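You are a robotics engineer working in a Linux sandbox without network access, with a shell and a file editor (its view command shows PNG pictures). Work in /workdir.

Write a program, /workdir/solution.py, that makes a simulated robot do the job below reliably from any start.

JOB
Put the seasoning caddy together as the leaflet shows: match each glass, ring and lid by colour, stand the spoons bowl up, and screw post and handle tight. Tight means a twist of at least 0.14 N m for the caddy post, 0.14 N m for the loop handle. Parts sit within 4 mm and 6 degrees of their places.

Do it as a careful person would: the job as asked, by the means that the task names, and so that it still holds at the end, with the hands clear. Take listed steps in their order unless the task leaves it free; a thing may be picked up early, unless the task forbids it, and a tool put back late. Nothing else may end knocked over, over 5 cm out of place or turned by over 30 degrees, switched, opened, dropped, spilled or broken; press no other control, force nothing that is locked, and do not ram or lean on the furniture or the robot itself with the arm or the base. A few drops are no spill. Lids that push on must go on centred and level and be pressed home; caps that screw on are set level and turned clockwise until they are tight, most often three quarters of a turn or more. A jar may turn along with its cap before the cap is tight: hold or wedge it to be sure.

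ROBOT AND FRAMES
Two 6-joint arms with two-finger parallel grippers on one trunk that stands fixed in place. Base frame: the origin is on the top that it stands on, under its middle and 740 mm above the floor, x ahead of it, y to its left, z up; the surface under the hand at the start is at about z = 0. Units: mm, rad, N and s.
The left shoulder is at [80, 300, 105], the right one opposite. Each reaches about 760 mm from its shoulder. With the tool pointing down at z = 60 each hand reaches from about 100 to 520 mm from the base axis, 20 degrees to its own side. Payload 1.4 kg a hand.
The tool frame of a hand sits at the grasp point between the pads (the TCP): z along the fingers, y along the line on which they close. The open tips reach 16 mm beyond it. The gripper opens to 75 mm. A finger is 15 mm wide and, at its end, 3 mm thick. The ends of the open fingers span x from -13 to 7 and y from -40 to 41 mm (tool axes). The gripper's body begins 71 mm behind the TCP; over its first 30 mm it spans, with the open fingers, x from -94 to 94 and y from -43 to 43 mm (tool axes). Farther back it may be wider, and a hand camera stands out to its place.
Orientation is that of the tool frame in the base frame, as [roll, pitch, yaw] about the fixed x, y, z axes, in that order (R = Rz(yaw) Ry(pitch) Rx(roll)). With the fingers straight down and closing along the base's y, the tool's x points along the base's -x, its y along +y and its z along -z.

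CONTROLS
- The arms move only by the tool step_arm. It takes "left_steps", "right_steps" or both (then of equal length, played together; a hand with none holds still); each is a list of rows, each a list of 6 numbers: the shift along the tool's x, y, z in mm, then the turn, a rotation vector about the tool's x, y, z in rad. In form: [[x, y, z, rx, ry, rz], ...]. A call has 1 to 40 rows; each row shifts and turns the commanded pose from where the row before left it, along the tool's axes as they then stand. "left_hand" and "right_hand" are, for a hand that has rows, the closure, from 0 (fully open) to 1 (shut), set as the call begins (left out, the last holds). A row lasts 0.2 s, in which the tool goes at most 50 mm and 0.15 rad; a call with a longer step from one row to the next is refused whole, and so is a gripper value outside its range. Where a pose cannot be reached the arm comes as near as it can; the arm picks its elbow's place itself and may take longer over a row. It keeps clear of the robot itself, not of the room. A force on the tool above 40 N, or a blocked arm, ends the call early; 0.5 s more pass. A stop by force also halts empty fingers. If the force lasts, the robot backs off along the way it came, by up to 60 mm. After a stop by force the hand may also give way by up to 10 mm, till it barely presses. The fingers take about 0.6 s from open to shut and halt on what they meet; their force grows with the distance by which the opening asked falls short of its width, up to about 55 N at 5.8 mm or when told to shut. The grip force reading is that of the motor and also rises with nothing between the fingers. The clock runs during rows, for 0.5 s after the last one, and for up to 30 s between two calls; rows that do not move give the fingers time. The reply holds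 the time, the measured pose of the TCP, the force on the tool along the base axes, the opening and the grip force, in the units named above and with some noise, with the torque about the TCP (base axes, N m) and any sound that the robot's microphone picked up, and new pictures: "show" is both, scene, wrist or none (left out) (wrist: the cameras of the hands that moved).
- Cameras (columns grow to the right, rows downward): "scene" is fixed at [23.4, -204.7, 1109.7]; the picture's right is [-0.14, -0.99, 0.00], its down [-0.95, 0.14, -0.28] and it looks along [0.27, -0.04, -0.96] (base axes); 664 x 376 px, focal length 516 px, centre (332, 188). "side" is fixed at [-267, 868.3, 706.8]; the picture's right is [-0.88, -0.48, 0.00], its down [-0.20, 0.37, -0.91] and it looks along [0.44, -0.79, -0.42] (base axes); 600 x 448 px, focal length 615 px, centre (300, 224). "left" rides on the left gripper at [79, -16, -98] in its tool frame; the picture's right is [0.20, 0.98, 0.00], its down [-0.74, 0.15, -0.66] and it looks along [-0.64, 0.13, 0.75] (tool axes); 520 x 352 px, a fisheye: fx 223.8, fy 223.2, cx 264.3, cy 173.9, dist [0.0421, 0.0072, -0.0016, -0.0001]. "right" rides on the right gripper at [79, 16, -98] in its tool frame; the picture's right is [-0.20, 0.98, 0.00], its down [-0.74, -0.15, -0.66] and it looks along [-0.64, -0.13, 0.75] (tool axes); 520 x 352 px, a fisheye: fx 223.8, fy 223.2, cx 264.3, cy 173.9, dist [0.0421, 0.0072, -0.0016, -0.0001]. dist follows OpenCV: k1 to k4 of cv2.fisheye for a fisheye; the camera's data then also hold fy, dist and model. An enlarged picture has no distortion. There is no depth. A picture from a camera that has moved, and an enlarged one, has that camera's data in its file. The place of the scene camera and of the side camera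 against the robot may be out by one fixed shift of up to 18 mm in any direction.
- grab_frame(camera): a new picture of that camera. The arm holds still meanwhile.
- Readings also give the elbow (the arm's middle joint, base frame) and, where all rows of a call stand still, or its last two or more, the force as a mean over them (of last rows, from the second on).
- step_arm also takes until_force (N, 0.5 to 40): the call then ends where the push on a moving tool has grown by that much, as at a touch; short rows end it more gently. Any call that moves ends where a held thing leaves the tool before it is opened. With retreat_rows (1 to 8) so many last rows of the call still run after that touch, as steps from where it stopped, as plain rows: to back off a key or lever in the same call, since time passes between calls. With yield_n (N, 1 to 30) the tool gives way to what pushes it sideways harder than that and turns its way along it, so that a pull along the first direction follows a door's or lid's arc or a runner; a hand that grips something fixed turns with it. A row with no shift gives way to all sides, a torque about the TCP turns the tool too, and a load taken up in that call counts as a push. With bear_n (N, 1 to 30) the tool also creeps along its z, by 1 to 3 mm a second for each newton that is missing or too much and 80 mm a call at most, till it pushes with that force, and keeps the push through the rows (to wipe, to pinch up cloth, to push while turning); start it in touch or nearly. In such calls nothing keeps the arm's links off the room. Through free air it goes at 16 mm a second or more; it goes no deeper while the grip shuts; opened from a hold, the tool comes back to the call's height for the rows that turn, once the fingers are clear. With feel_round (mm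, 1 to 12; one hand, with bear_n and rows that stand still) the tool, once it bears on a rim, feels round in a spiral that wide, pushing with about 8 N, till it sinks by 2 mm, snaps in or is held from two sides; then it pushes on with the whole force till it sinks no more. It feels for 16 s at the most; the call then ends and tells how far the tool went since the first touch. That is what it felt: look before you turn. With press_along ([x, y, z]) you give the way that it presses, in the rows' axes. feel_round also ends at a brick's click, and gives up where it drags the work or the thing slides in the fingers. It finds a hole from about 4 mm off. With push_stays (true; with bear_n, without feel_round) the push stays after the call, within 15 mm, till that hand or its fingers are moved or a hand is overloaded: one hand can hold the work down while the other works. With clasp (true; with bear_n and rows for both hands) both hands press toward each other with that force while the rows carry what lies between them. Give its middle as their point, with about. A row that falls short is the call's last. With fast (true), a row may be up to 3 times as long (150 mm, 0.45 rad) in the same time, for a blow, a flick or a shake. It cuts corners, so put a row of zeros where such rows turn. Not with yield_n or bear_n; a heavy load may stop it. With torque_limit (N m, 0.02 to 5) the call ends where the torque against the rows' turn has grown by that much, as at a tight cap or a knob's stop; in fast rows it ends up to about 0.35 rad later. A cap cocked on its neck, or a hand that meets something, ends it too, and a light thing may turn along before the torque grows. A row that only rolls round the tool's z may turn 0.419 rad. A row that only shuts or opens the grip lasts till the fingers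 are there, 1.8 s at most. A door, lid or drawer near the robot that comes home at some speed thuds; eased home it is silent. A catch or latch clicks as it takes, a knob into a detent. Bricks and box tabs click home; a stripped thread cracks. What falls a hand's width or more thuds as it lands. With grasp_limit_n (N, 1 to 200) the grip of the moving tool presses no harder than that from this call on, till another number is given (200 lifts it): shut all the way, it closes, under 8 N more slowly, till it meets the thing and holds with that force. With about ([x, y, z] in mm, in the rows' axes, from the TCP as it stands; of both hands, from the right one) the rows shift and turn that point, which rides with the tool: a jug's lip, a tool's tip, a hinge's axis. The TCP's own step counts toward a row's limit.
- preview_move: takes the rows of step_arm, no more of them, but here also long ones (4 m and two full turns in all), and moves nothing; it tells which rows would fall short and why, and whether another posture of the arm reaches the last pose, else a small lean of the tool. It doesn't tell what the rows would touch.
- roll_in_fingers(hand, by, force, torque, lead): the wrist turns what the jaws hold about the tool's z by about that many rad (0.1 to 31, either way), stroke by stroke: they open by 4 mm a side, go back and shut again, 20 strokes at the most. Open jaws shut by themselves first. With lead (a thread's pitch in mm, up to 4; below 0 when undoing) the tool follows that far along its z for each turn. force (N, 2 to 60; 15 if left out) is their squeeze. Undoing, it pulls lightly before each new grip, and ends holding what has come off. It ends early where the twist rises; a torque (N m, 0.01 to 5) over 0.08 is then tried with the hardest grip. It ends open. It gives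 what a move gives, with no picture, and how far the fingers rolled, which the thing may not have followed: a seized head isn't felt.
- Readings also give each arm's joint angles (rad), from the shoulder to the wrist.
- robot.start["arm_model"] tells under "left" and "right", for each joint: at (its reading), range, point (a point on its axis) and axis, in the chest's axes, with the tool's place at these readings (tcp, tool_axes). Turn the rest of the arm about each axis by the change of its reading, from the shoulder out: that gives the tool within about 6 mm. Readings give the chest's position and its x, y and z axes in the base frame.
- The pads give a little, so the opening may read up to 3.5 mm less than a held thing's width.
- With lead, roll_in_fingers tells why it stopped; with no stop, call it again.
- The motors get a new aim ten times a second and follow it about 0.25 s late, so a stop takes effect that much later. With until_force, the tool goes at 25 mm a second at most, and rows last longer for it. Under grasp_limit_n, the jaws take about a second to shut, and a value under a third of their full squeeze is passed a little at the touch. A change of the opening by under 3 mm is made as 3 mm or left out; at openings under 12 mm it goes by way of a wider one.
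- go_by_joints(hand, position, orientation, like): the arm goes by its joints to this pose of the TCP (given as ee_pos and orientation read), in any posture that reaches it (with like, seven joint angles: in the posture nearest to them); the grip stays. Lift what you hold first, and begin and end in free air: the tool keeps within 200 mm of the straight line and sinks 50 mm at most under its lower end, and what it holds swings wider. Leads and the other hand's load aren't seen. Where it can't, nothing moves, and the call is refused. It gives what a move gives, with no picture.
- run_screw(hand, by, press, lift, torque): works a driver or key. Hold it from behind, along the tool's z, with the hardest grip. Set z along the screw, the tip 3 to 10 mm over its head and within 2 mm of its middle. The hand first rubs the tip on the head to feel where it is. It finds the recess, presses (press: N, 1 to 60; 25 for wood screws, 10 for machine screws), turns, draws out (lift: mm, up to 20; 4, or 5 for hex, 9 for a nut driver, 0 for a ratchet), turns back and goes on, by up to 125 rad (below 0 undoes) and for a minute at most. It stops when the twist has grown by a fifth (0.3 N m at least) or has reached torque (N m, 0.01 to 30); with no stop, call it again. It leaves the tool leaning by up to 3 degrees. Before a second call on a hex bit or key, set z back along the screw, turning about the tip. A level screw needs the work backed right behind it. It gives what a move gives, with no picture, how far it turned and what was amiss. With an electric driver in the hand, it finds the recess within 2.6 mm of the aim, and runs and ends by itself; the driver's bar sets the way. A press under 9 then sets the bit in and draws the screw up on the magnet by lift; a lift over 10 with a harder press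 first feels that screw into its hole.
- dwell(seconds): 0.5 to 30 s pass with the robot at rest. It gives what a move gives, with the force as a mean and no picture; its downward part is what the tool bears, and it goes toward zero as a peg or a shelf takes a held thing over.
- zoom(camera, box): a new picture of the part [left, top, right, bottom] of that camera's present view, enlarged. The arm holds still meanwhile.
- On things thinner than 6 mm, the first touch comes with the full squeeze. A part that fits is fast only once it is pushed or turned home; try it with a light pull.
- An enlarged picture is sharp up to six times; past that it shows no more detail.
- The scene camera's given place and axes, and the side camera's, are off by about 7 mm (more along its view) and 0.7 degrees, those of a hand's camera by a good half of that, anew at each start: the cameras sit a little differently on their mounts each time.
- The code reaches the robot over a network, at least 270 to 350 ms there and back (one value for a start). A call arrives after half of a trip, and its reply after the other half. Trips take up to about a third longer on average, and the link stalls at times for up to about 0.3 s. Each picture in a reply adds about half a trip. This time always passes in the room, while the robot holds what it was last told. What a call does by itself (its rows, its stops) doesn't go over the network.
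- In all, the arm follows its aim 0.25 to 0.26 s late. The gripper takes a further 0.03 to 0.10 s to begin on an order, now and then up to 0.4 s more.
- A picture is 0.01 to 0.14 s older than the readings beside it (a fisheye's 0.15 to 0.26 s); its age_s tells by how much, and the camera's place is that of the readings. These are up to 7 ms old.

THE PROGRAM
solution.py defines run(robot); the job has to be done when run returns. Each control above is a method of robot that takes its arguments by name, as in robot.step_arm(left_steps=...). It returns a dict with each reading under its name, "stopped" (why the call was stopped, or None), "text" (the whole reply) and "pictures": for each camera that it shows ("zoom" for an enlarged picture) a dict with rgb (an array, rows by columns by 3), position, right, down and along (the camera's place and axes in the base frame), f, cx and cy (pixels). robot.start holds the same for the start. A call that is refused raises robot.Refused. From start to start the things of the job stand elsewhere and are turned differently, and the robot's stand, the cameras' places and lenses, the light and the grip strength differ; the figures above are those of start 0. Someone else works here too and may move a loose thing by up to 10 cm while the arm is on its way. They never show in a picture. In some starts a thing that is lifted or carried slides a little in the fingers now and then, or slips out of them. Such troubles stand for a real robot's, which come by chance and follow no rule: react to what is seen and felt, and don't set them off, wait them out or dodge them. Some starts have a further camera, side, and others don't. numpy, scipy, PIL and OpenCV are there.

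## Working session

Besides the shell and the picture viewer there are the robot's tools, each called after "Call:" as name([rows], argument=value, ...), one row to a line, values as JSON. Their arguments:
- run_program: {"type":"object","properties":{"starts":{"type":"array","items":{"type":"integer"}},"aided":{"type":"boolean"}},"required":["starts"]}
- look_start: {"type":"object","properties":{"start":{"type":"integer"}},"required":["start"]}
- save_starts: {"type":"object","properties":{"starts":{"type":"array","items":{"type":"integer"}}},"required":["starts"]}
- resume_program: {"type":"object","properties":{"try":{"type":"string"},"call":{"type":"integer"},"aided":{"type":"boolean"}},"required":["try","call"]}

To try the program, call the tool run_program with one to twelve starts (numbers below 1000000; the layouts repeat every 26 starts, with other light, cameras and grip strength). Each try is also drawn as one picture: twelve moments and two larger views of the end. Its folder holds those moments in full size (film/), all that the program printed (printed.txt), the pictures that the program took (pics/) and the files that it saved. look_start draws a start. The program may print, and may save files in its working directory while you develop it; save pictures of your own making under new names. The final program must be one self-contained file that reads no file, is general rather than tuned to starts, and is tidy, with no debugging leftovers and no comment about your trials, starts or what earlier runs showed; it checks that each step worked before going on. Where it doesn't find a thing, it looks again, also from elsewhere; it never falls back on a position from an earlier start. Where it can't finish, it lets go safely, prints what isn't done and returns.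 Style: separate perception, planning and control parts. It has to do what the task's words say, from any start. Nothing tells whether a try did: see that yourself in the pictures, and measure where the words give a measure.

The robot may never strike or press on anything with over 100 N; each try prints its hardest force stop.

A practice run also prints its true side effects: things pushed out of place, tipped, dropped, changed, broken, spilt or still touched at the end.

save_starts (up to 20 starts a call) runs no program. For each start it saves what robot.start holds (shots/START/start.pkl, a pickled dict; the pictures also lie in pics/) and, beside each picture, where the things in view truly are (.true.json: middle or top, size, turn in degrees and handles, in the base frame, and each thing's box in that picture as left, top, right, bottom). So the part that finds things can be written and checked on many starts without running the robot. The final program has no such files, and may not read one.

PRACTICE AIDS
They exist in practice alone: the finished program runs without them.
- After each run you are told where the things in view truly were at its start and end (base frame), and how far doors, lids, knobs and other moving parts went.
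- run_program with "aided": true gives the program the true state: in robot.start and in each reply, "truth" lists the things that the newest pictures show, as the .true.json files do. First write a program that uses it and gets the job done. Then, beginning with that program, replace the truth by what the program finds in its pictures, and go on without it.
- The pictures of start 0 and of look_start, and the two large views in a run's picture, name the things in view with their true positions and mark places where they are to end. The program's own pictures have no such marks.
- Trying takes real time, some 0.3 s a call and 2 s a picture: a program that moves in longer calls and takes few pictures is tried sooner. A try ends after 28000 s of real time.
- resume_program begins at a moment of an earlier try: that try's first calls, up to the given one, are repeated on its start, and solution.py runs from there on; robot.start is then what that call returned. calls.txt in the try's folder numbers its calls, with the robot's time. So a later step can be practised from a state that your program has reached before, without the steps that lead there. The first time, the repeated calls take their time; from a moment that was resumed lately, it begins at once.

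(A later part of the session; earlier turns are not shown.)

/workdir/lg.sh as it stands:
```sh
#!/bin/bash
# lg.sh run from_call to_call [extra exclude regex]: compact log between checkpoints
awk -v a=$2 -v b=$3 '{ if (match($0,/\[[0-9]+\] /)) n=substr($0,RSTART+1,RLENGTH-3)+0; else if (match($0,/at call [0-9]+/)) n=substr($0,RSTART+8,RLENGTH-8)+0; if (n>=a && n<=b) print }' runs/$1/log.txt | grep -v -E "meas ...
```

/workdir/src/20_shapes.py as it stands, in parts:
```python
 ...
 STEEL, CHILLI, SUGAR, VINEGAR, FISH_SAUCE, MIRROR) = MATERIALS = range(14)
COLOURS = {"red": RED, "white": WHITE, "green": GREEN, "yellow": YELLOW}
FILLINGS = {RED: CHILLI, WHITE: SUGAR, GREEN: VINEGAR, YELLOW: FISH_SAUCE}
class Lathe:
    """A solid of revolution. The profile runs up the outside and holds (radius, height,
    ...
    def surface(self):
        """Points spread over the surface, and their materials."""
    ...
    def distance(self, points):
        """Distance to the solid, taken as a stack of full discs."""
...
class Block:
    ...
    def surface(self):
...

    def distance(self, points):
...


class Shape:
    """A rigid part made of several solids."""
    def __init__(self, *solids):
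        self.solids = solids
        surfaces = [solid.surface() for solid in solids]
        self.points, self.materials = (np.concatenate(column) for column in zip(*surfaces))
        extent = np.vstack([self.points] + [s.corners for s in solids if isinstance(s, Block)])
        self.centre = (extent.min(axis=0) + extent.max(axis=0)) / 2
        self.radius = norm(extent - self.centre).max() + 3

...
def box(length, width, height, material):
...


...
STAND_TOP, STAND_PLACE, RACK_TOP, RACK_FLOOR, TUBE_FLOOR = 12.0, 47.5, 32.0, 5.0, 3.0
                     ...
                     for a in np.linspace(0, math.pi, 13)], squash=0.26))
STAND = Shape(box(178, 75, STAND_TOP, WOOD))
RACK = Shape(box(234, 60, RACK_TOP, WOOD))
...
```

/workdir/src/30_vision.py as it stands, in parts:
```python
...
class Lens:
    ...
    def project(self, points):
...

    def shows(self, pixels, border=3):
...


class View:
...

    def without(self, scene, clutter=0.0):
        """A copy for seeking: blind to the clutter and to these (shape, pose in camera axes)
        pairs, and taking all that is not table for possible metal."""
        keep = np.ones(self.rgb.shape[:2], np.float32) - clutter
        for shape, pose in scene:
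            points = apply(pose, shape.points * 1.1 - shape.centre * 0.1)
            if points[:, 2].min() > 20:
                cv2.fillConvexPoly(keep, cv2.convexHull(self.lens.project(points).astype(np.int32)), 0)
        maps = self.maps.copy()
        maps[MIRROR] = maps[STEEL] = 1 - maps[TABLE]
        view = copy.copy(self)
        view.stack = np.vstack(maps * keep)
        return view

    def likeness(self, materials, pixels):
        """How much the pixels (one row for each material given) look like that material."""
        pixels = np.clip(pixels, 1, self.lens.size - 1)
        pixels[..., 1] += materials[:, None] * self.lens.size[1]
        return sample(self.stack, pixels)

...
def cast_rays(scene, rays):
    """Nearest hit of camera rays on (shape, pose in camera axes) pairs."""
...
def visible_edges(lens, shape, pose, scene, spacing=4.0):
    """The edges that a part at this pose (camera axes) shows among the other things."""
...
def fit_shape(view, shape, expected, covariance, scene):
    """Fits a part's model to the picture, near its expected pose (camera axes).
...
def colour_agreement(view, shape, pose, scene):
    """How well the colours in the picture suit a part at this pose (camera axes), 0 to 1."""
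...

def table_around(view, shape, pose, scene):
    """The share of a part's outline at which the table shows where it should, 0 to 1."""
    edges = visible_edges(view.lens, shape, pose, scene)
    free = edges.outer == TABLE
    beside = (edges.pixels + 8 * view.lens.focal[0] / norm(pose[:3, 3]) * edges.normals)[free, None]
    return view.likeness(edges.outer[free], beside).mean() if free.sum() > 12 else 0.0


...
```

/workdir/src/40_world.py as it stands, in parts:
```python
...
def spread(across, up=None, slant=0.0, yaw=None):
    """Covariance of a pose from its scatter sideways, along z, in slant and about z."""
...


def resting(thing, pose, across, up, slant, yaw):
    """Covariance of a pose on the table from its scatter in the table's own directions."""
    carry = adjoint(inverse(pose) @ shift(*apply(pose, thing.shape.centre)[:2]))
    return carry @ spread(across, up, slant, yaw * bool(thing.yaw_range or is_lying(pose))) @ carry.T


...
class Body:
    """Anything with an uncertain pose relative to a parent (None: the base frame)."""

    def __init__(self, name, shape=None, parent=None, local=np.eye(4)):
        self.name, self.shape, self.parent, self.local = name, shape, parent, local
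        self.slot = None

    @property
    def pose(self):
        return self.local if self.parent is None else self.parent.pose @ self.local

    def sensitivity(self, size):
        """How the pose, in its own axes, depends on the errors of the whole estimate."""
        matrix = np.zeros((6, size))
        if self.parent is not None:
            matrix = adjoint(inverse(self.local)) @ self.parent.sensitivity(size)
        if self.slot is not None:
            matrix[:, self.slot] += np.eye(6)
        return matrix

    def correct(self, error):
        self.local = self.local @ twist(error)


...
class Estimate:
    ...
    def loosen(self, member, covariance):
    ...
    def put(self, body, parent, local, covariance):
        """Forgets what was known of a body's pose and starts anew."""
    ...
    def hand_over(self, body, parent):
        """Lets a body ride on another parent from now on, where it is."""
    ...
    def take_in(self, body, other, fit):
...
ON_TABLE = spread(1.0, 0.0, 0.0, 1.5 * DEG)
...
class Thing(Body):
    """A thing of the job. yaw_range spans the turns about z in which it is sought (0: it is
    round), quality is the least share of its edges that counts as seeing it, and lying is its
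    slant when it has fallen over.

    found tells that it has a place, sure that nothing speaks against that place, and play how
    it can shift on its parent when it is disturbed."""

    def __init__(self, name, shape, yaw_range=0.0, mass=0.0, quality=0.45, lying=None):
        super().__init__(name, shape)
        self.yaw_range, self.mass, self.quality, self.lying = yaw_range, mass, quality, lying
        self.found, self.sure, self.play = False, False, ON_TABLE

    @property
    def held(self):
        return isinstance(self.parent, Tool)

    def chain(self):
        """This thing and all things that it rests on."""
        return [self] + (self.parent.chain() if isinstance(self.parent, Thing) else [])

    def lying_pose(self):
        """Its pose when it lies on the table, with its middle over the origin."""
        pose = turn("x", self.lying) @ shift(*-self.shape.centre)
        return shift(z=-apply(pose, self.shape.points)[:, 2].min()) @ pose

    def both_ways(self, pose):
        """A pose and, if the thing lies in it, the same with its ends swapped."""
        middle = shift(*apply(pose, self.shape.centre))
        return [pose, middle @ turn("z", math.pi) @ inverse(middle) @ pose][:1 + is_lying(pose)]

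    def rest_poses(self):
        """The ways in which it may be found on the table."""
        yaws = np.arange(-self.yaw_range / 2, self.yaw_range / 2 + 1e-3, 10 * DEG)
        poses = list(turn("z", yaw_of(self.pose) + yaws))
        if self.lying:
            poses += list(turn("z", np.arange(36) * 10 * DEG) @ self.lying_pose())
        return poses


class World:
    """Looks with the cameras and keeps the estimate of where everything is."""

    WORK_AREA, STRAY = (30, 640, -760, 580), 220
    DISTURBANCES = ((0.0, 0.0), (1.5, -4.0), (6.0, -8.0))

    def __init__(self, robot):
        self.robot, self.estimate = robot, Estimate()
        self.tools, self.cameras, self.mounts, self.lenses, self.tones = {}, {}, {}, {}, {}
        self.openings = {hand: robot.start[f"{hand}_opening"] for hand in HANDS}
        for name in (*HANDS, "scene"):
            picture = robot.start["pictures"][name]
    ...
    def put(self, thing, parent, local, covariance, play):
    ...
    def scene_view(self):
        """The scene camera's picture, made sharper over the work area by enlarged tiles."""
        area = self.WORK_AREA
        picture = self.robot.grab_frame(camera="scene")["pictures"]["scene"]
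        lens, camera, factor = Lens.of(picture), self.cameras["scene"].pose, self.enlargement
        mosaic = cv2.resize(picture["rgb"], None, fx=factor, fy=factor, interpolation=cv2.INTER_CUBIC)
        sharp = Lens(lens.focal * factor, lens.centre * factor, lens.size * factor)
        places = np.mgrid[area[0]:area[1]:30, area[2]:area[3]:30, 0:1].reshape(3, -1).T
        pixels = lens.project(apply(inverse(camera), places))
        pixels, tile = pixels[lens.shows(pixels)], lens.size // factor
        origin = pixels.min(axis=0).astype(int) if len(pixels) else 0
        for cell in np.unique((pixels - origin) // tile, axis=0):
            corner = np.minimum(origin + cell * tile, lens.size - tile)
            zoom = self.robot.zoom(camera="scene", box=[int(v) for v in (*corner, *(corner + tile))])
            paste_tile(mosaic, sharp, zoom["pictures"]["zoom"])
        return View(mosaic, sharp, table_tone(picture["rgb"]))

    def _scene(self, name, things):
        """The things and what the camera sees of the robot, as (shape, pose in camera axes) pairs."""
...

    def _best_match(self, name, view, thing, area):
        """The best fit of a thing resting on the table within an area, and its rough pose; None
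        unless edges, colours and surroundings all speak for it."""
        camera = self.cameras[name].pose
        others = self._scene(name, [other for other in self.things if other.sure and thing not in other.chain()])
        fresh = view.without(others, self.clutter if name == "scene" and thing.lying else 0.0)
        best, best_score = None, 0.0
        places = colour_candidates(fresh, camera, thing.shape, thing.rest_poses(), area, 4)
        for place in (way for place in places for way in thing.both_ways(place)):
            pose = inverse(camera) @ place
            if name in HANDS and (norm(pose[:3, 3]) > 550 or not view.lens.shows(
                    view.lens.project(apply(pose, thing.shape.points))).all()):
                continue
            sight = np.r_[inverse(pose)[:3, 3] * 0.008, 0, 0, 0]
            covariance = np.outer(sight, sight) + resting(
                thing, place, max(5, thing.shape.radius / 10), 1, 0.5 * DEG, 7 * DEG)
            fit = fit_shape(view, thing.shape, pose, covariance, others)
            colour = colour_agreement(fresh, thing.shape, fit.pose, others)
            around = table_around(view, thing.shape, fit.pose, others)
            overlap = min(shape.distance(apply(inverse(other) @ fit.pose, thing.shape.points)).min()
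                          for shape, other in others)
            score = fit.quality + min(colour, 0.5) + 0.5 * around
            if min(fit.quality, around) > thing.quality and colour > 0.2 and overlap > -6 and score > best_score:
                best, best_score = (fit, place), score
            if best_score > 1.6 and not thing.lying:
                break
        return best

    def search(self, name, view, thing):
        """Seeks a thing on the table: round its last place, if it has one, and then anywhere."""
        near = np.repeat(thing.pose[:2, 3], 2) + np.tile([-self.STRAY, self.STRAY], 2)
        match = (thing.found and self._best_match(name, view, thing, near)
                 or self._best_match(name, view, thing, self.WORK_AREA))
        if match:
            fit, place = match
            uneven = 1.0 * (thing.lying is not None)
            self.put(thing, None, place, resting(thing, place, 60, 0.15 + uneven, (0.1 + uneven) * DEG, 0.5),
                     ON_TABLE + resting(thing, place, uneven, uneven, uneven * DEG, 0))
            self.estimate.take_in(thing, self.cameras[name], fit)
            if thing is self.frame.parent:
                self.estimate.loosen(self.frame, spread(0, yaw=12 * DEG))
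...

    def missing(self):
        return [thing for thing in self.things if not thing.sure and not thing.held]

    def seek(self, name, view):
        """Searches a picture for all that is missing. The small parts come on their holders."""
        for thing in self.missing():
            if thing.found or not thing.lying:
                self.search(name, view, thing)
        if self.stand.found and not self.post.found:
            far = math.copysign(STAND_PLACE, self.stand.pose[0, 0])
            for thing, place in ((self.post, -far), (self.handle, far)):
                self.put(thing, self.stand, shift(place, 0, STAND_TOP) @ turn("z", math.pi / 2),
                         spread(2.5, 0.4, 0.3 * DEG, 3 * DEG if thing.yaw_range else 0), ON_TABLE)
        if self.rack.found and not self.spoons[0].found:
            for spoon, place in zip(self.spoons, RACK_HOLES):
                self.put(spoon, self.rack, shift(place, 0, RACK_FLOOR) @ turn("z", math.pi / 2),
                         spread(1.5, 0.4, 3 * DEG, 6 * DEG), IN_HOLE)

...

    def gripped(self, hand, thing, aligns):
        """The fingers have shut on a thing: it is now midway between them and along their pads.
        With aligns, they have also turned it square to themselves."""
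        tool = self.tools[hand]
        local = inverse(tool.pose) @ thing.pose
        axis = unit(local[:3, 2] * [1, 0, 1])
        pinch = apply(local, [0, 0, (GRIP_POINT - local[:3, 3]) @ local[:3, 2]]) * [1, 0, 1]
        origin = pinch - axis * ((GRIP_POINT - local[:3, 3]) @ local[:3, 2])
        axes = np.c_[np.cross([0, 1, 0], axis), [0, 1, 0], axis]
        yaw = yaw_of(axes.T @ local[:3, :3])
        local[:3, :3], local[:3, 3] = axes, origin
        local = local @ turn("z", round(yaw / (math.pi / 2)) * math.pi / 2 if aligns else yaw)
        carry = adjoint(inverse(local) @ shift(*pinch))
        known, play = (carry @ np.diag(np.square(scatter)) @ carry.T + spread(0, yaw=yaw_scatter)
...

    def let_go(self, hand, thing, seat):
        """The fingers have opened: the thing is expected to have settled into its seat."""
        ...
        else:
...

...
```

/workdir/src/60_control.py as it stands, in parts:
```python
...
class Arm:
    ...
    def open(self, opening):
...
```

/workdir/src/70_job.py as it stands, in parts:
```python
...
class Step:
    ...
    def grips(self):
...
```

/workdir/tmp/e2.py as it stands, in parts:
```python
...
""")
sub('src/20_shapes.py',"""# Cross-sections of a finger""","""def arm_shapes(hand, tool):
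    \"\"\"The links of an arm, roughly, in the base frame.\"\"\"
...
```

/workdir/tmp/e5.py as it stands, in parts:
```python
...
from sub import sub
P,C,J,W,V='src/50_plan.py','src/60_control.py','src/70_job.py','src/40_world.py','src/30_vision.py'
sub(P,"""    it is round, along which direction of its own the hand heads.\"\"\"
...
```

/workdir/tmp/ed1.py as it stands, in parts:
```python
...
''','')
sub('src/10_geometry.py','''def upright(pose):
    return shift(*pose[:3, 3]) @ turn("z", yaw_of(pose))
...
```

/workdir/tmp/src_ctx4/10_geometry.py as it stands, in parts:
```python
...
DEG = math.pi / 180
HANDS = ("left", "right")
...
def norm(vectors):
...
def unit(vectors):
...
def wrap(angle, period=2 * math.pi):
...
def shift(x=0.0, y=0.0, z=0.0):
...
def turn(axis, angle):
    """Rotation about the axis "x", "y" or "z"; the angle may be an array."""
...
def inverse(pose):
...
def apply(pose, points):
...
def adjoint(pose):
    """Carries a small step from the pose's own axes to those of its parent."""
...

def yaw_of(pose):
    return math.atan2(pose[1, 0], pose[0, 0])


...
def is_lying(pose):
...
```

```bash
cd /workdir && rm -rf tmp/src_ctx5 && cp -r src tmp/src_ctx5
python3 - <<'EOF'
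import re
def sub(f,a,b,n=1):
    s=open(f).read();assert s.count(a)>=1,(f,a[:60]);assert n==0 or s.count(a)==n,(f,a[:60],s.count(a));open(f,'w').write(s.replace(a,b))
G,S,V,W,P,C,J=[f'src/{n}.py' for n in('10_geometry','20_shapes','30_vision','40_world','50_plan','60_control','70_job')]
# geometry
sub(G,'''def yaw_of(pose):
    return math.atan2(pose[1, 0], pose[0, 0])
''','''def bearing_of(vector):
    return math.atan2(vector[1], vector[0])


def yaw_of(pose):
    return bearing_of(pose[:3, 0])
''')
# shapes
sub(S,'''STAND = Shape(box(178, 75, STAND_TOP, WOOD))''','''STAND = Shape(box(178, 75, STAND_TOP, WOOD),
              *(Lathe([(0, 0, WOOD), (3.3, 0, WOOD), (3.3, 10, WOOD), (0, 10, WOOD)], shift(x, 0, STAND_TOP))
                for x in (-STAND_PLACE, STAND_PLACE)))''')
sub(S,'''        surfaces = [solid.surface() for solid in solids]
        self.points, self.materials = (np.concatenate(column) for column in zip(*surfaces))
''','''        self.surfaces = [solid.surface() for solid in solids]
        self.points, self.materials = (np.concatenate(column) for column in zip(*self.surfaces))
''')
sub(S,'''COLOURS = {"red"''','''GREYS = (WHITE, HOLE, HAND, STEEL, SUGAR, MIRROR)
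COLOURS = {"red"''')
# vision
s=open(V).read()
a=s.index('    def without(self, scene');b=s.index('    def likeness(self, materials')
s=s[:a]+'''    def _cover(self, mask, points):
        """Clears a mask within the outline of points in camera axes."""
        if len(points) > 2 and points[:, 2].min() > 20:
            cv2.fillConvexPoly(mask, cv2.convexHull(self.lens.project(points).astype(np.int32)), 0)

    def without(self, scene, clutter=0.0):
        """A copy for seeking, blind to the clutter and to these (shape, pose in camera axes) pairs.
        It takes for possible metal all that is not table and, on those things, all unexpected grey."""
        free, coloured = np.ones((2, *self.rgb.shape[:2]), np.float32) - clutter
        for shape, pose in scene:
            self._cover(free, apply(pose, shape.points * 1.1 - shape.centre * 0.1))
            for points, materials in shape.surfaces:
                grey = points[np.isin(materials, GREYS)]
                self._cover(coloured, apply(pose, grey))
        maps = self.maps * free
        grey = (self.maps[WHITE] + self.maps[HAND]) * cv2.erode(coloured, np.ones((9, 9)))
        maps[MIRROR] = maps[STEEL] = np.maximum(free - maps[TABLE], grey * (1 - free))
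        view = copy.copy(self)
        view.stack = np.vstack(maps)
        return view

'''+s[b:]
a=s.index('def table_around(')
s=s[:a]+'''def background_agreement(view, shape, pose, scene):
    """The share of a part's outline beside which the expected background shows, 0 to 1."""
    edges = visible_edges(view.lens, shape, pose, scene)
    plain = (edges.outer < WHITE) & ~np.isin(edges.outer, shape.materials)
    beside = edges.pixels + 8 * view.lens.focal[0] / norm(pose[:3, 3]) * edges.normals
    return view.likeness(edges.outer[plain], beside[plain, None]).mean() if plain.sum() > 12 else 0.0


def ground_heights(supports, places):
    """Height of the topmost support, a (shape, pose) pair, or else of the table at each place."""
    sky = 1e5
    depth = cast_rays([(shape, shift(z=-sky) @ pose) for shape, pose in supports],
                      places * [1, 1, 0] - [0, 0, sky])[0]
    return np.where(np.isfinite(depth), (1 - depth) * sky, 0.0)


def grid(x_range, y_range, stride):
    return np.mgrid[slice(*x_range, stride), slice(*y_range, stride), 0:1].reshape(3, -1).T


def colour_scores(view, camera, shape, rests, places):
    """How much better a part's colours suit it than its surroundings, for each rest pose (rows)
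    moved to each place (columns)."""
    known = np.flatnonzero(shape.materials != HOLE)
    known = known[np.unique(np.round(shape.points[known] / 6), axis=0, return_index=True)[1]]
    known = known[np.resize(np.random.default_rng(0).permutation(len(known)), 48)]
    to_camera, scores = inverse(camera), []
    offsets = np.array_split((places @ to_camera[:3, :3].T).astype(np.float32), len(places) // 20000 + 1)

    def likeness(points):
        points = apply(to_camera, points).astype(np.float32)[:, None]
        return np.concatenate([view.likeness(shape.materials[known], view.lens.project(points + part))
                               .mean(axis=0) for part in offsets])

    for rest in rests:
        core, centre = apply(rest, shape.points[known]), apply(rest, shape.centre)
        outward = unit((core - centre) * [1, 1, 0])
        extent = ((apply(rest, shape.points) - centre) @ outward.T).max(axis=0)
        halo = core + outward * (extent + 14 - ((core - centre) * outward).sum(axis=1))[:, None]
        scores.append(likeness(core) - 0.8 * likeness(halo))
    return np.array(scores)


def colour_candidates(view, camera, shape, rests, area, supports):
    """Poses at which the colours suit a part that rests in one of these ways on the table or on
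    the supports, the likeliest first. The area is given by its ranges in x and y."""
    places = grid(*area, float(np.clip(shape.radius / 8, 4, 16)))
    places[:, 2] = ground_heights(supports, places)
    places = places[view.lens.shows(view.lens.project(apply(inverse(camera), places)))]
    score = colour_scores(view, camera, shape, rests, places).max(axis=0) if len(places) else np.zeros(1)
    while score.max() > 0.04:
        nearby = places[score.argmax()] + grid((-12, 13), (-12, 13), 2.0)
        fine = colour_scores(view, camera, shape, rests, nearby)
        rest, place = np.unravel_index(fine.argmax(), fine.shape)
        yield shift(*nearby[place]) @ rests[rest]
        score[norm(places - places[score.argmax()]) < max(25.0, 0.5 * shape.radius)] = 0
'''
open(V,'w').write(s)
# world
sub(W,"shift(*apply(pose, thing.shape.centre)[:2]))\n    return carry @","shift(*apply(pose, thing.shape.centre)))\n    return carry @")
sub(W,'''    found tells that it has a place, sure that nothing speaks against that place, and play how
    it can shift on its parent when it is disturbed."""''','''    found tells that it has a place, sure that nothing speaks against that place, and play how
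    it can shift on its parent when it is disturbed. ruled_out are places where a close look
    did not show it."""''')
sub(W,"self.found, self.sure, self.play = False, False, ON_TABLE","self.found, self.sure, self.play, self.ruled_out = False, False, ON_TABLE, []")
sub(W,'''    def chain(self):''','''    @property
    def middle(self):
        return apply(self.pose, self.shape.centre)

    def chain(self):''')
s=open(W).read()
a=s.index('    def lying_pose(self)');b=s.index('class World:')
s=s[:a]+'''    def lying_pose(self):
        """Its pose when it lies on the table, with its middle over the origin."""
        pose = turn("x", self.lying) @ shift(*-self.shape.centre)
        return shift(z=-apply(pose, self.shape.points)[:, 2].min()) @ pose

    def both_ways(self, pose):
        """A pose and, if the thing lies in it, the same with its ends swapped."""
        middle = shift(*apply(pose, self.shape.centre))
        return [pose, middle @ turn("z", math.pi) @ inverse(middle) @ pose][:1 + is_lying(pose)]

    def rest_poses(self):
        """The ways in which it may be found on the table."""
        yaws = np.arange(-self.yaw_range / 2, self.yaw_range / 2 + 1e-3, 10 * DEG)
        poses = list(turn("z", yaw_of(self.pose) + yaws))
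        if self.lying:
            poses += list(turn("z", np.arange(36) * 10 * DEG) @ self.lying_pose())
        return poses

    def landing(self, pose, supports):
        """A pose brought to the height of what is beneath, and the covariance that is left
        where this is uneven."""
        points = apply(pose, self.shape.points)
        heights = ground_heights(supports, points)
        pose = shift(z=heights.mean() - points[:, 2].min()) @ pose if supports else pose
        uneven = min(heights.std(), 12.0) + 0.7 * is_lying(pose)
        return pose, resting(self, pose, 0.3 * uneven, uneven, 1.2 * uneven / self.shape.radius, 0.0)


'''+s[b:]
s=s.replace("WORK_AREA, STRAY = (30, 640, -760, 580), 220","WORK_AREA, STRAY = ((30, 640), (-760, 580)), 220")
s=s.replace("        area = self.WORK_AREA\n","")
s=s.replace('''        places = np.mgrid[area[0]:area[1]:30, area[2]:area[3]:30, 0:1].reshape(3, -1).T
        pixels = lens.project(apply(inverse(camera), places))
''','''        pixels = lens.project(apply(inverse(camera), grid(*self.WORK_AREA, 30.0)))
''')
a=s.index('    def _best_match(');b=s.index('    def missing(self)')
s=s[:a]+'''    def _best_match(self, name, view, thing, area):
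        """The best fit of a thing within an area, its rough pose and the covariance of its resting
        there; None unless edges, colours and surroundings all speak for it."""
        camera = self.cameras[name].pose
        known = [other for other in self.things if other.sure and thing not in other.chain()]
        others = self._scene(name, known)
        supports = [(other.shape, other.pose) for other in known if thing.lying and not other.held]
        fresh = view.without(others, self.clutter if name == "scene" and thing.lying else 0.0)
        places = colour_candidates(fresh, camera, thing.shape, thing.rest_poses(), area, supports)
        best, best_score = None, 0.0
        for place in (way for place in itertools.islice(places, 4) for way in thing.both_ways(place)):
            place, unrest = thing.landing(place, supports)
            pose, middle = inverse(camera) @ place, apply(place, thing.shape.centre)
            if name in HANDS:
                pixels = view.lens.project(apply(pose, thing.shape.points))
                unfit = norm(pose[:3, 3]) > 550 or not view.lens.shows(pixels).all()
            else:
                unfit = any(norm(middle - old) < 20 for old in thing.ruled_out)
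            if unfit:
                continue
            sight = np.r_[inverse(pose)[:3, 3] * 0.008, 0, 0, 0]
            covariance = unrest + np.outer(sight, sight) + resting(
                thing, place, max(5, thing.shape.radius / 10), 1, 0.5 * DEG, 7 * DEG)
            fit = fit_shape(view, thing.shape, pose, covariance, others)
            colour = colour_agreement(fresh, thing.shape, fit.pose, others)
            around = background_agreement(view, thing.shape, fit.pose, others)
            overlap = min(shape.distance(apply(inverse(other) @ fit.pose, thing.shape.points)).min()
                          for shape, other in others)
            score = fit.quality + min(colour, 0.5) + 0.5 * around
            if (min(fit.quality, around) > thing.quality and colour > 0.2 and score > best_score
                    and (overlap > -6 or supports)):
                best, best_score = (fit, place, unrest), score
            if best_score > 1.6 and not thing.lying:
                break
        return best

    def search(self, name, view, thing):
        """Seeks a thing: round its last place, if it has one, and then anywhere."""
        near = thing.pose[:2, 3:] + [-self.STRAY, self.STRAY]
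        match = (thing.found and self._best_match(name, view, thing, near)
                 or self._best_match(name, view, thing, self.WORK_AREA))
        if match:
            fit, place, unrest = match
            play = resting(thing, place, 1.0, 0.3, 0.5 * DEG, 1.5 * DEG) if is_lying(place) else ON_TABLE
            self.put(thing, None, place, unrest + resting(thing, place, 60, 0.15, 0.1 * DEG, 0.5), play)
            self.estimate.take_in(thing, self.cameras[name], fit)
            self.estimate.loosen(thing, 0.5 * unrest + 4 * play * bool(thing.lying))
            if thing is self.frame.parent:
                self.estimate.loosen(self.frame, spread(0, yaw=12 * DEG))
        return bool(match)

    def rule_out(self, thing):
        """A thing is not where it was thought to be."""
        thing.ruled_out.append(thing.middle)
        self.estimate.hand_over(thing, None)
        thing.sure = False

'''+s[b:]
s=s.replace('''        """Searches a picture for all that is missing. The small parts come on their holders."""
        for thing in self.missing():
            if thing.found or not thing.lying:
''','''        """Searches a picture for all that is missing, unless it may yet be on its holder.
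        The small parts come on their holders."""
        for thing in self.missing():
            if thing.parent is None and (thing.found or not thing.lying):
''')
a=s.index('    def gripped(self');b=s.index('    def let_go(self')
s=s[:a]+'''    def gripped(self, hand, thing, grip):
        """The fingers have shut on a thing: it is now midway between them and, in a square grip,
        along their pads."""
        tool = self.tools[hand]
        local = inverse(tool.pose) @ thing.pose
        pinch = apply(local, grip.point)
        if grip.square:
            axis = unit(local[:3, 2] * [1, 0, 1])
            axes = np.c_[np.cross([0, 1, 0], axis), [0, 1, 0], axis]
            yaw = yaw_of(axes.T @ local[:3, :3])
            yaw -= wrap(yaw, math.pi / 2) * (grip.along is not None)
            local[:3, :3] = axes @ turn("z", yaw)[:3, :3]
        local[:3, 3] += pinch * [1, 0, 1] - apply(local, grip.point)
        carry, loose = adjoint(inverse(local) @ shift(*pinch * [1, 0, 1])), 1 if grip.square else 4
        known, play = (carry @ np.diag(np.square(scatter)) @ carry.T + spread(0, yaw=yaw * bool(thing.yaw_range))
                       for scatter, yaw in (([0.8, 0.3, 0.8, 0.5 * loose * DEG, 1.5 * DEG, 0], 1.5 * DEG),
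                                            ([0.8, 0.1, 1.2, 0.3 * loose * DEG, 1.5 * DEG, 0], 0.5 * DEG)))
        self.put(thing, tool, local, known, play)
        tool.payload, thing.ruled_out = thing.mass, []

'''+s[b:]
open(W,'w').write(s)
EOF
sed -n 1,200p tmp/t3.py; sed -n 1,200p tmp/mock.py
```

```text
import os;os.environ['OMP_NUM_THREADS']=os.environ['OPENBLAS_NUM_THREADS']='1'
exec(open('dev.py').read())
exec(open('devhooks.py').read());RESUME=None
run=sys.argv[1]
def print(*a): _print(' '.join(str(x) for x in a).split(' d [')[0].replace('search scene','').replace('[0] ','').strip(),end=' | ')
m=load(run,'mosaic.pkl');cs=load(run,'cases.pkl')
os.chdir('tmp')
class R: start=m['start'];Refused=Exception
job=dev_begin(R());DEV['robot'].truth=cs[0]['truth']
w=job.world;w.scene_view=lambda:View(m['rgb'],Lens(**m['lens']),m['table'])
for h in HANDS: w.tools[h].reading=job.planner.parking(h)
w.survey();dev_end();_print()
"""Kinematic mock: python3 tmp/mock.py first last [seed]; tests planning feasibility."""
import os;os.environ['OMP_NUM_THREADS']=os.environ['OPENBLAS_NUM_THREADS']='1'
exec(open('dev.py').read())
import traceback
LAY=pickle.load(open('tmp/layouts.pkl','rb'));_print=print;LOG=[]
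def print(*a): LOG.append(' '.join(str(x) for x in a))
def checkpoint(l): pass
class Mock:
    class Refused(Exception): pass
    def __init__(s,start):
        s.start=start;s.pose={h:read_pose(start,h) for h in HANDS};s.open={h:75. for h in HANDS};s.clock=0;s.job=None;s.worst=99;s.note=''
    def step_arm(s,**kw):
        h='left' if 'left_steps' in kw else 'right';stopped=None;text='';job=s.job;arm=job.arms[h];poses=[]
        if h+'_hand' in kw: s.open[h]=75*(1-kw[h+'_hand'])
        for r in kw[h+'_steps']:
            s.pose[h]=s.pose[h]@twist(r);s.clock+=max(.2,norm(np.array(r[:3]))/25*('until_force' in kw));poses.append(s.pose[h])
            k=KINEMATICS[h];q=k.joints(s.pose[h])
            if np.minimum(q-k.LOW,k.HIGH-q).min()<-.003 or pose_distance(k.tool(q),s.pose[h])>1: text='out of reach'
        if kw.get(h+"_hand")==1 and arm.load is not None: s.open[h]=arm.grip.width-1
        if 'torque_limit' in kw and s.step.part.pose[2,3]-s.step.seat.position[2]<.3:
            s.pose[h]=poses[0];poses=poses[:1];stopped='twist asked';text='now the measured'
        if s.open[h]>0 or arm.load is not None:
            k=KINEMATICS[h];true=k.tool(k.joints(np.array(poses))+arm.tool.errors[:6])
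            g=job.planner.clearance(h,true,s.open[h],job.planner.obstacles(s.step.part if s.step else None)).min()
            if g<s.worst and s.step:
                s.worst=g;obs=[t for t in job.world.things if t.found and t is not (s.step.part if s.step else None) and t.chain()[-1].parent is None]
                p=true[job.planner.clearance(h,true,s.open[h],[(t.shape,t.pose) for t in obs]).argmin()];cen,rad=hand_spheres(s.open[h])
                d=[(t.shape.distance(apply(inverse(t.pose)@p,cen))-rad,t.name) for t in obs];d,name=min(d,key=lambda x:x[0].min())
                fn=[f.name for f in traceback.extract_stack() if '70_job' in f.filename][-1]
                s.note=f'({fn} {name} {cen[d.argmin()].round().astype(int)} h{heading_of(p)/DEG:.0f})' if d.min()<g+.5 else f'({fn} own)'
        s.clock+=.9
        out={'stopped':stopped,'text':text}
        for x in HANDS: out.update({x+'_ee_pos':s.pose[x][:3,3],x+'_orientation':Rotation.from_matrix(s.pose[x][:3,:3]).as_euler('xyz'),x+'_opening':s.open[x],x+'_contact_force':[0,0,0],x+'_wrist_torque':[0,0,0],x+'_finger_force':0})
        return out
def fill(w,lay,rng,jit):
    T=lay['things'];get=lambda n:[t for t in T if n in t['name']]
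    P=lambda t,yaw=0:shift(*t['centre'][:2])@turn('z',yaw)
    put=lambda th,p,par=None:w.put(th,par,p,spread(.1),ON_TABLE)
    put(w.foot,shift(*rng.normal(size=2)*jit*.3)@P(get('foot')[0]));f=get('ring frame')[0];put(w.frame,P(f,(f['yaw']+rng.normal()*jit*.3)*DEG));put(w.leaflet,lay['leaflet'])
    for c,n in dict(red='chilli',white='sugar',yellow='fish',green='vinegar').items():
        put(w.glasses[c],P(get(n)[0]));put(w.lids[c],P(get(c+' lid')[0]))
    a,b=(np.array(get(n)[0]['centre'][:2]) for n in ('post','handle'));put(w.stand,shift(*(a+b)/2)@turn('z',math.atan2(*(b-a)[::-1])))
    S=sorted(get('spoon'),key=lambda t:t['centre'][0]);a,b=(np.array(S[k]['centre'][:2]) for k in (0,3));put(w.rack,shift(*(a+b)/2)@turn('z',math.atan2(*(b-a)[::-1])))
    w.seek('scene',None)
def nudge(job,thing,rng,far=100):
    w=job.world
    for _ in range(50):
        d=rng.uniform(30,far);a=rng.uniform(0,6.3);p=shift(d*math.cos(a),d*math.sin(a))@thing.pose
        if p[0,3]>60 and gaps(apply(p,thing.shape.points)[None],0.,job.planner.obstacles(*[t for t in w.things if thing in t.chain()])+ROBOT_PARTS)[0]>12:
            thing.local=p;return
def trial(s,seed,mode=''):
    rng=np.random.default_rng(seed*100+s);r=Mock(pickle.load(open(f'shots/{s}/start.pkl','rb')));job=r.job=Job(r);w=job.world;r.step=None
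    def look(h,*t):
        r.clock+=.6
        for x in t: x.sure=True
        return [True]*len(t)
    w.look=look;w.calibrate_camera=lambda h:True
    for t in w.tools.values(): t.errors[:6]=rng.normal(size=6)*Tool.OFFSET_SPREAD*.8*(seed>0)
    done=[]
    def survey():
        if not done: fill(w,LAY[s],rng,20*(seed>0));done.append(1)
    w.survey=survey
    def shut(arm,part,grip,sq): arm.close(sq);r.open[arm.hand]=grip.width-1;arm._step([arm.STILL],arm.command)
    job.shut=shut
    for a in job.arms.values():
        a.press=lambda pose,f,a=a:a.follow([pose],25.,until_force=f)
        a.STIFFNESS=1e9
    job.begin();line=[];ok=True
    for step in job.steps:
        r.step=step;r.worst=99;n=len(LOG);t0=time.time();p=step.part
        if 'n' in mode and p.parent is None and rng.random()<.5: nudge(job,p,rng)
        if 'f' in mode and p.lying:
            old=p.pose
            for _ in range(200):
                c=old[:2,3]+rng.uniform(0,.8)*(w.foot.pose[:2,3]-old[:2,3])+rng.normal(size=2)*30
                q=shift(*c)@turn('z',rng.uniform(0,6.3))@p.lying_pose()
                if gaps(apply(q,p.shape.points)[None],0.,job.planner.obstacles(p)+ROBOT_PARTS)[0]>10: w.put(p,None,q,spread(.1),ON_TABLE);break
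        try: job.perform(step)
        except Exception as e: LOG.append(traceback.format_exc() if not isinstance(e,Trouble) else 'FAIL '+str(e));ok=False
        pk=' '.join(f'{t.hand[0]}{t.tilt/DEG:.0f}' for t in step.tried);sw=[l[6:] for l in LOG[n:] if l.startswith('swing')]
        tr=sorted(set(l for l in LOG[n:] if l.startswith(('Trouble','Traceback'))))
        line.append(f"{''.join(x[0] for x in p.name.split())}:{pk} g{r.worst:.0f}"+(r.note if r.worst<3.5 else '')+(' '+sw[0].replace('  ',' ') if sw and 'v' in mode else '')+(f' {tr} at {p.pose[:3,3]}' if tr else ''))
        if not ok:
            for a in job.arms.values():
                if a.load: a.load=None;a.tool.payload=0
            w.put(p,step.seat.base,shift(*step.seat.place),spread(.1),IN_HOLE)
            for h in HANDS: r.pose[h]=job.arms[h].command=w.tools[h].reading=w.tools[h].reading_for(job.planner.parking(h));job.parked.add(h)
    r.step=step;r.worst=99;job.review();[job.stand_down(a) for a in job.arms.values()];line.append('rev g%.0f'%r.worst)
    _print(s,seed,'OK' if ok else 'FAIL','t%.0f'%r.clock,' | '.join(line),flush=True)
    return job
if __name__=='__main__':
    for seed in eval(sys.argv[2]):
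        for s in eval(sys.argv[1]): trial(s,seed,sys.argv[3] if len(sys.argv)>3 else '')
```

```bash
cd /workdir && ls && ls src && wc -l src/* && cat src/00* src/10*
```

```text
build.py
dev.py
devhooks.py
exp
lg.py
lg.sh
mont.py
pics
runs
shots
solution.py
src
start0
sub.py
tmp
10_geometry.py
20_shapes.py
30_vision.py
40_world.py
50_plan.py
60_control.py
70_job.py
   199 src/10_geometry.py
   254 src/20_shapes.py
   351 src/30_vision.py
   522 src/40_world.py
   432 src/50_plan.py
   172 src/60_control.py
   422 src/70_job.py
  2352 total
"""Assembles the seasoning caddy: ring frame, post, glasses, lids, loop handle, spoons.

Perception  fits 3-D models of the parts to picture edges and keeps one joint estimate of the
            parts' poses and of the errors of arms and cameras.
Planning    chooses arm, grasp and path by reach and clearance.
Control     moves the soft arms accurately, grips, presses and turns.
Job         goes through the leaflet's steps and checks each of them.

Units are mm, rad, N and N m. Poses are 4 x 4 matrices in the base frame.
"""
import copy
import itertools
import math
from dataclasses import dataclass, field

import cv2
import numpy as np
from scipy.spatial import ConvexHull
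from scipy.spatial.transform import Rotation

# ======================================================================================
# Geometry and kinematics
# ======================================================================================

DEG = math.pi / 180
HANDS = ("left", "right")


class Trouble(Exception):
    """A step did not work out; the message says what was seen or felt."""


def norm(vectors):
    return np.linalg.norm(vectors, axis=-1)


def unit(vectors):
    return vectors / (norm(vectors)[..., None] + 1e-12)


def wrap(angle, period=2 * math.pi):
    return (angle + period / 2) % period - period / 2


def shift(x=0.0, y=0.0, z=0.0):
    pose = np.tile(np.eye(4), np.broadcast(x, y, z).shape + (1, 1))
    pose[..., 0, 3], pose[..., 1, 3], pose[..., 2, 3] = x, y, z
    return pose


def turn(axis, angle):
    """Rotation about the axis "x", "y" or "z"; the angle may be an array."""
    i, j = {"x": (1, 2), "y": (2, 0), "z": (0, 1)}[axis]
    pose = np.tile(np.eye(4), np.shape(angle) + (1, 1))
    pose[..., i, i] = pose[..., j, j] = np.cos(angle)
    pose[..., j, i] = np.sin(angle)
    pose[..., i, j] = -np.sin(angle)
    return pose


def twist(step):
    """Pose of a six-number step: a shift, then a rotation vector."""
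    step = np.asarray(step, float)
    pose = shift(step[..., 0], step[..., 1], step[..., 2])
    pose[..., :3, :3] = Rotation.from_rotvec(step[..., 3:]).as_matrix()
    return pose


def inverse(pose):
    return np.linalg.inv(pose)


def step_between(start, end):
    """The six-number step, in the axes of start, that leads to end."""
    relative = inverse(start) @ end
    return np.r_[relative[:3, 3], Rotation.from_matrix(relative[:3, :3]).as_rotvec()]


def blend(start, end, share):
    return start @ twist(step_between(start, end) * share)


def apply(pose, points):
    return np.asarray(points, float) @ np.swapaxes(pose[..., :3, :3], -1, -2) + (
        pose[:3, 3] if pose.ndim == 2 else pose[..., None, :3, 3])


def adjoint(pose):
    """Carries a small step from the pose's own axes to those of its parent."""
    matrix = np.kron(np.eye(2), pose[:3, :3])
    matrix[:3, 3:] = np.cross(pose[:3, 3], pose[:3, :3], axisb=0, axisc=0)
    return matrix


def bearing_of(vector):
    return math.atan2(vector[1], vector[0])


def yaw_of(pose):
    return bearing_of(pose[:3, 0])


def slant_of(pose):
    """Angle between the pose's z axis and the vertical."""
    return math.acos(np.clip(pose[2, 2], -1, 1))


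def is_lying(pose):
    return slant_of(pose) > 14 * DEG


POINTING_DOWN = np.diag([-1.0, 1.0, -1.0, 1.0])


def attitude(heading, tilt=0.0, lean=0.0):
    """Tool orientation. Heading runs from the camera to the fingers, tilt swings the fingers
    that way from straight down, and lean swings them sideways."""
    return turn("z", heading) @ turn("y", -np.asarray(tilt)) @ turn("x", lean) @ POINTING_DOWN


class Kinematics:
    """One six-joint arm: swivel, shoulder, elbow, wrist pitch, wrist lean and roll."""

    UPPER_ARM, FOREARM, WRIST = 264.0, np.array([245.0, 0.0, 60.0]), 74.0
    TOOL = shift(-44.0, 0.0, -166.3) @ POINTING_DOWN
    LOW = np.array([-2.583, -1.536, 0.59, -1.536, 0.035, -2.059])
    HIGH = np.array([3.019, 2.059, 3.054, 1.536, 3.107, 2.059])

    def __init__(self, hand):
        self.sign = -1 if hand == "left" else 1
        self.base = np.array([60.0, -300.0 * self.sign, 105.0])

    def links(self, joints):
        """Poses at the six joints and, last, of the tool."""
        q = np.moveaxis(np.asarray(joints, float), -1, 0)
        steps = (shift(*self.base) @ turn("z", self.sign * q[0]),
                 shift(20.0) @ turn("y", q[1]),
                 shift(z=self.UPPER_ARM) @ turn("y", q[2] - math.pi / 2),
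                 shift(*self.FOREARM) @ turn("y", q[3] - math.pi / 2),
                 shift(z=-self.WRIST) @ turn("x", -self.sign * (q[4] - math.pi / 2)),
                 turn("z", -self.sign * q[5]),
                 self.TOOL)
        return list(itertools.accumulate(steps, np.matmul))

    def tool(self, joints):
        return self.links(joints)[-1]

    def axes(self, joints):
        """A point on each joint's axis, the axes' directions, and the tool pose."""
        links = self.links(joints)
        directions = [self.sign * links[0][:3, 2], *(link[:3, 1] for link in links[1:4]),
                      -self.sign * links[4][:3, 0], -self.sign * links[5][:3, 2]]
        return np.array([link[:3, 3] for link in links[:6]]), np.array(directions), links[6]

    def joints(self, tool, longest=515.0):
        """Joint angles for tool poses. A wrist farther from the shoulder than longest is drawn in."""
        wrist = tool @ inverse(self.TOOL)
        x, y, z = np.moveaxis(wrist[..., :3, 3] - self.base, -1, 0)
        swivel = np.arctan2(y, x)
        rest = turn("z", -swivel) @ wrist
        pitch = np.arctan2(rest[..., 0, 2], rest[..., 2, 2])
        lean = -np.arcsin(np.clip(rest[..., 1, 2], -1, 1))
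        roll = np.arctan2(rest[..., 1, 0], rest[..., 1, 1])
        out = np.hypot(x, y) - 20.0 + self.WRIST * np.sin(pitch)
        up = z + self.WRIST * np.cos(pitch)
        out, up = np.array([out, up]) * np.minimum(1, longest / np.hypot(out, up))
        span, upper, fore = np.hypot(out, up), self.UPPER_ARM, norm(self.FOREARM)
        spread = np.arccos(np.clip((upper**2 + span**2 - fore**2) / (2 * upper * span), -1, 1))
        shoulder = np.arctan2(out, up) - spread
        forearm = math.atan2(self.FOREARM[2], self.FOREARM[0]) - np.arctan2(
            up - upper * np.cos(shoulder), out - upper * np.sin(shoulder))
        return np.stack([self.sign * swivel, shoulder, forearm - shoulder + math.pi / 2,
                         pitch - forearm + math.pi / 2, math.pi / 2 - self.sign * lean,
                         -self.sign * roll], axis=-1)

    def margin(self, joints):
        """How far the joints are from their nearest limit; the elbow's keeps it from straightening."""
        return np.minimum(joints - self.LOW, self.HIGH - joints).min(axis=-1)

    def limited(self, tool, margin):
        """Joint angles for tool poses, held back from their limits by a margin."""
        return np.clip(self.joints(tool, 508.0 - 50 * margin), self.LOW + margin, self.HIGH - margin)

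    def weight_torques(self, joints, payload):
        """Torque of the arm's own weight and of a payload (kg) about each joint."""
        points, directions, tool = self.axes(joints)
        masses = np.array([1.2, 1.0, 0.45, 0.4, 0.8, payload])
        centres = np.array([points[1:3].mean(0), points[2:4].mean(0), points[3], points[4],
                            apply(tool, [-35, 0, -100]), tool[:3, 3]])
        return np.array([
            np.cross(centres[first:] - point, [0, 0, -0.00981]) @ direction @ masses[first:]
            for first, point, direction in zip((0, 0, 1, 2, 4, 4), points, directions)])

    def bearing(self, place):
        """Direction from the arm's base to a place."""
        return math.atan2(place[1] - self.base[1], place[0] - self.base[0])


KINEMATICS = {hand: Kinematics(hand) for hand in HANDS}cat: 'src/00*': No such file or directory
```

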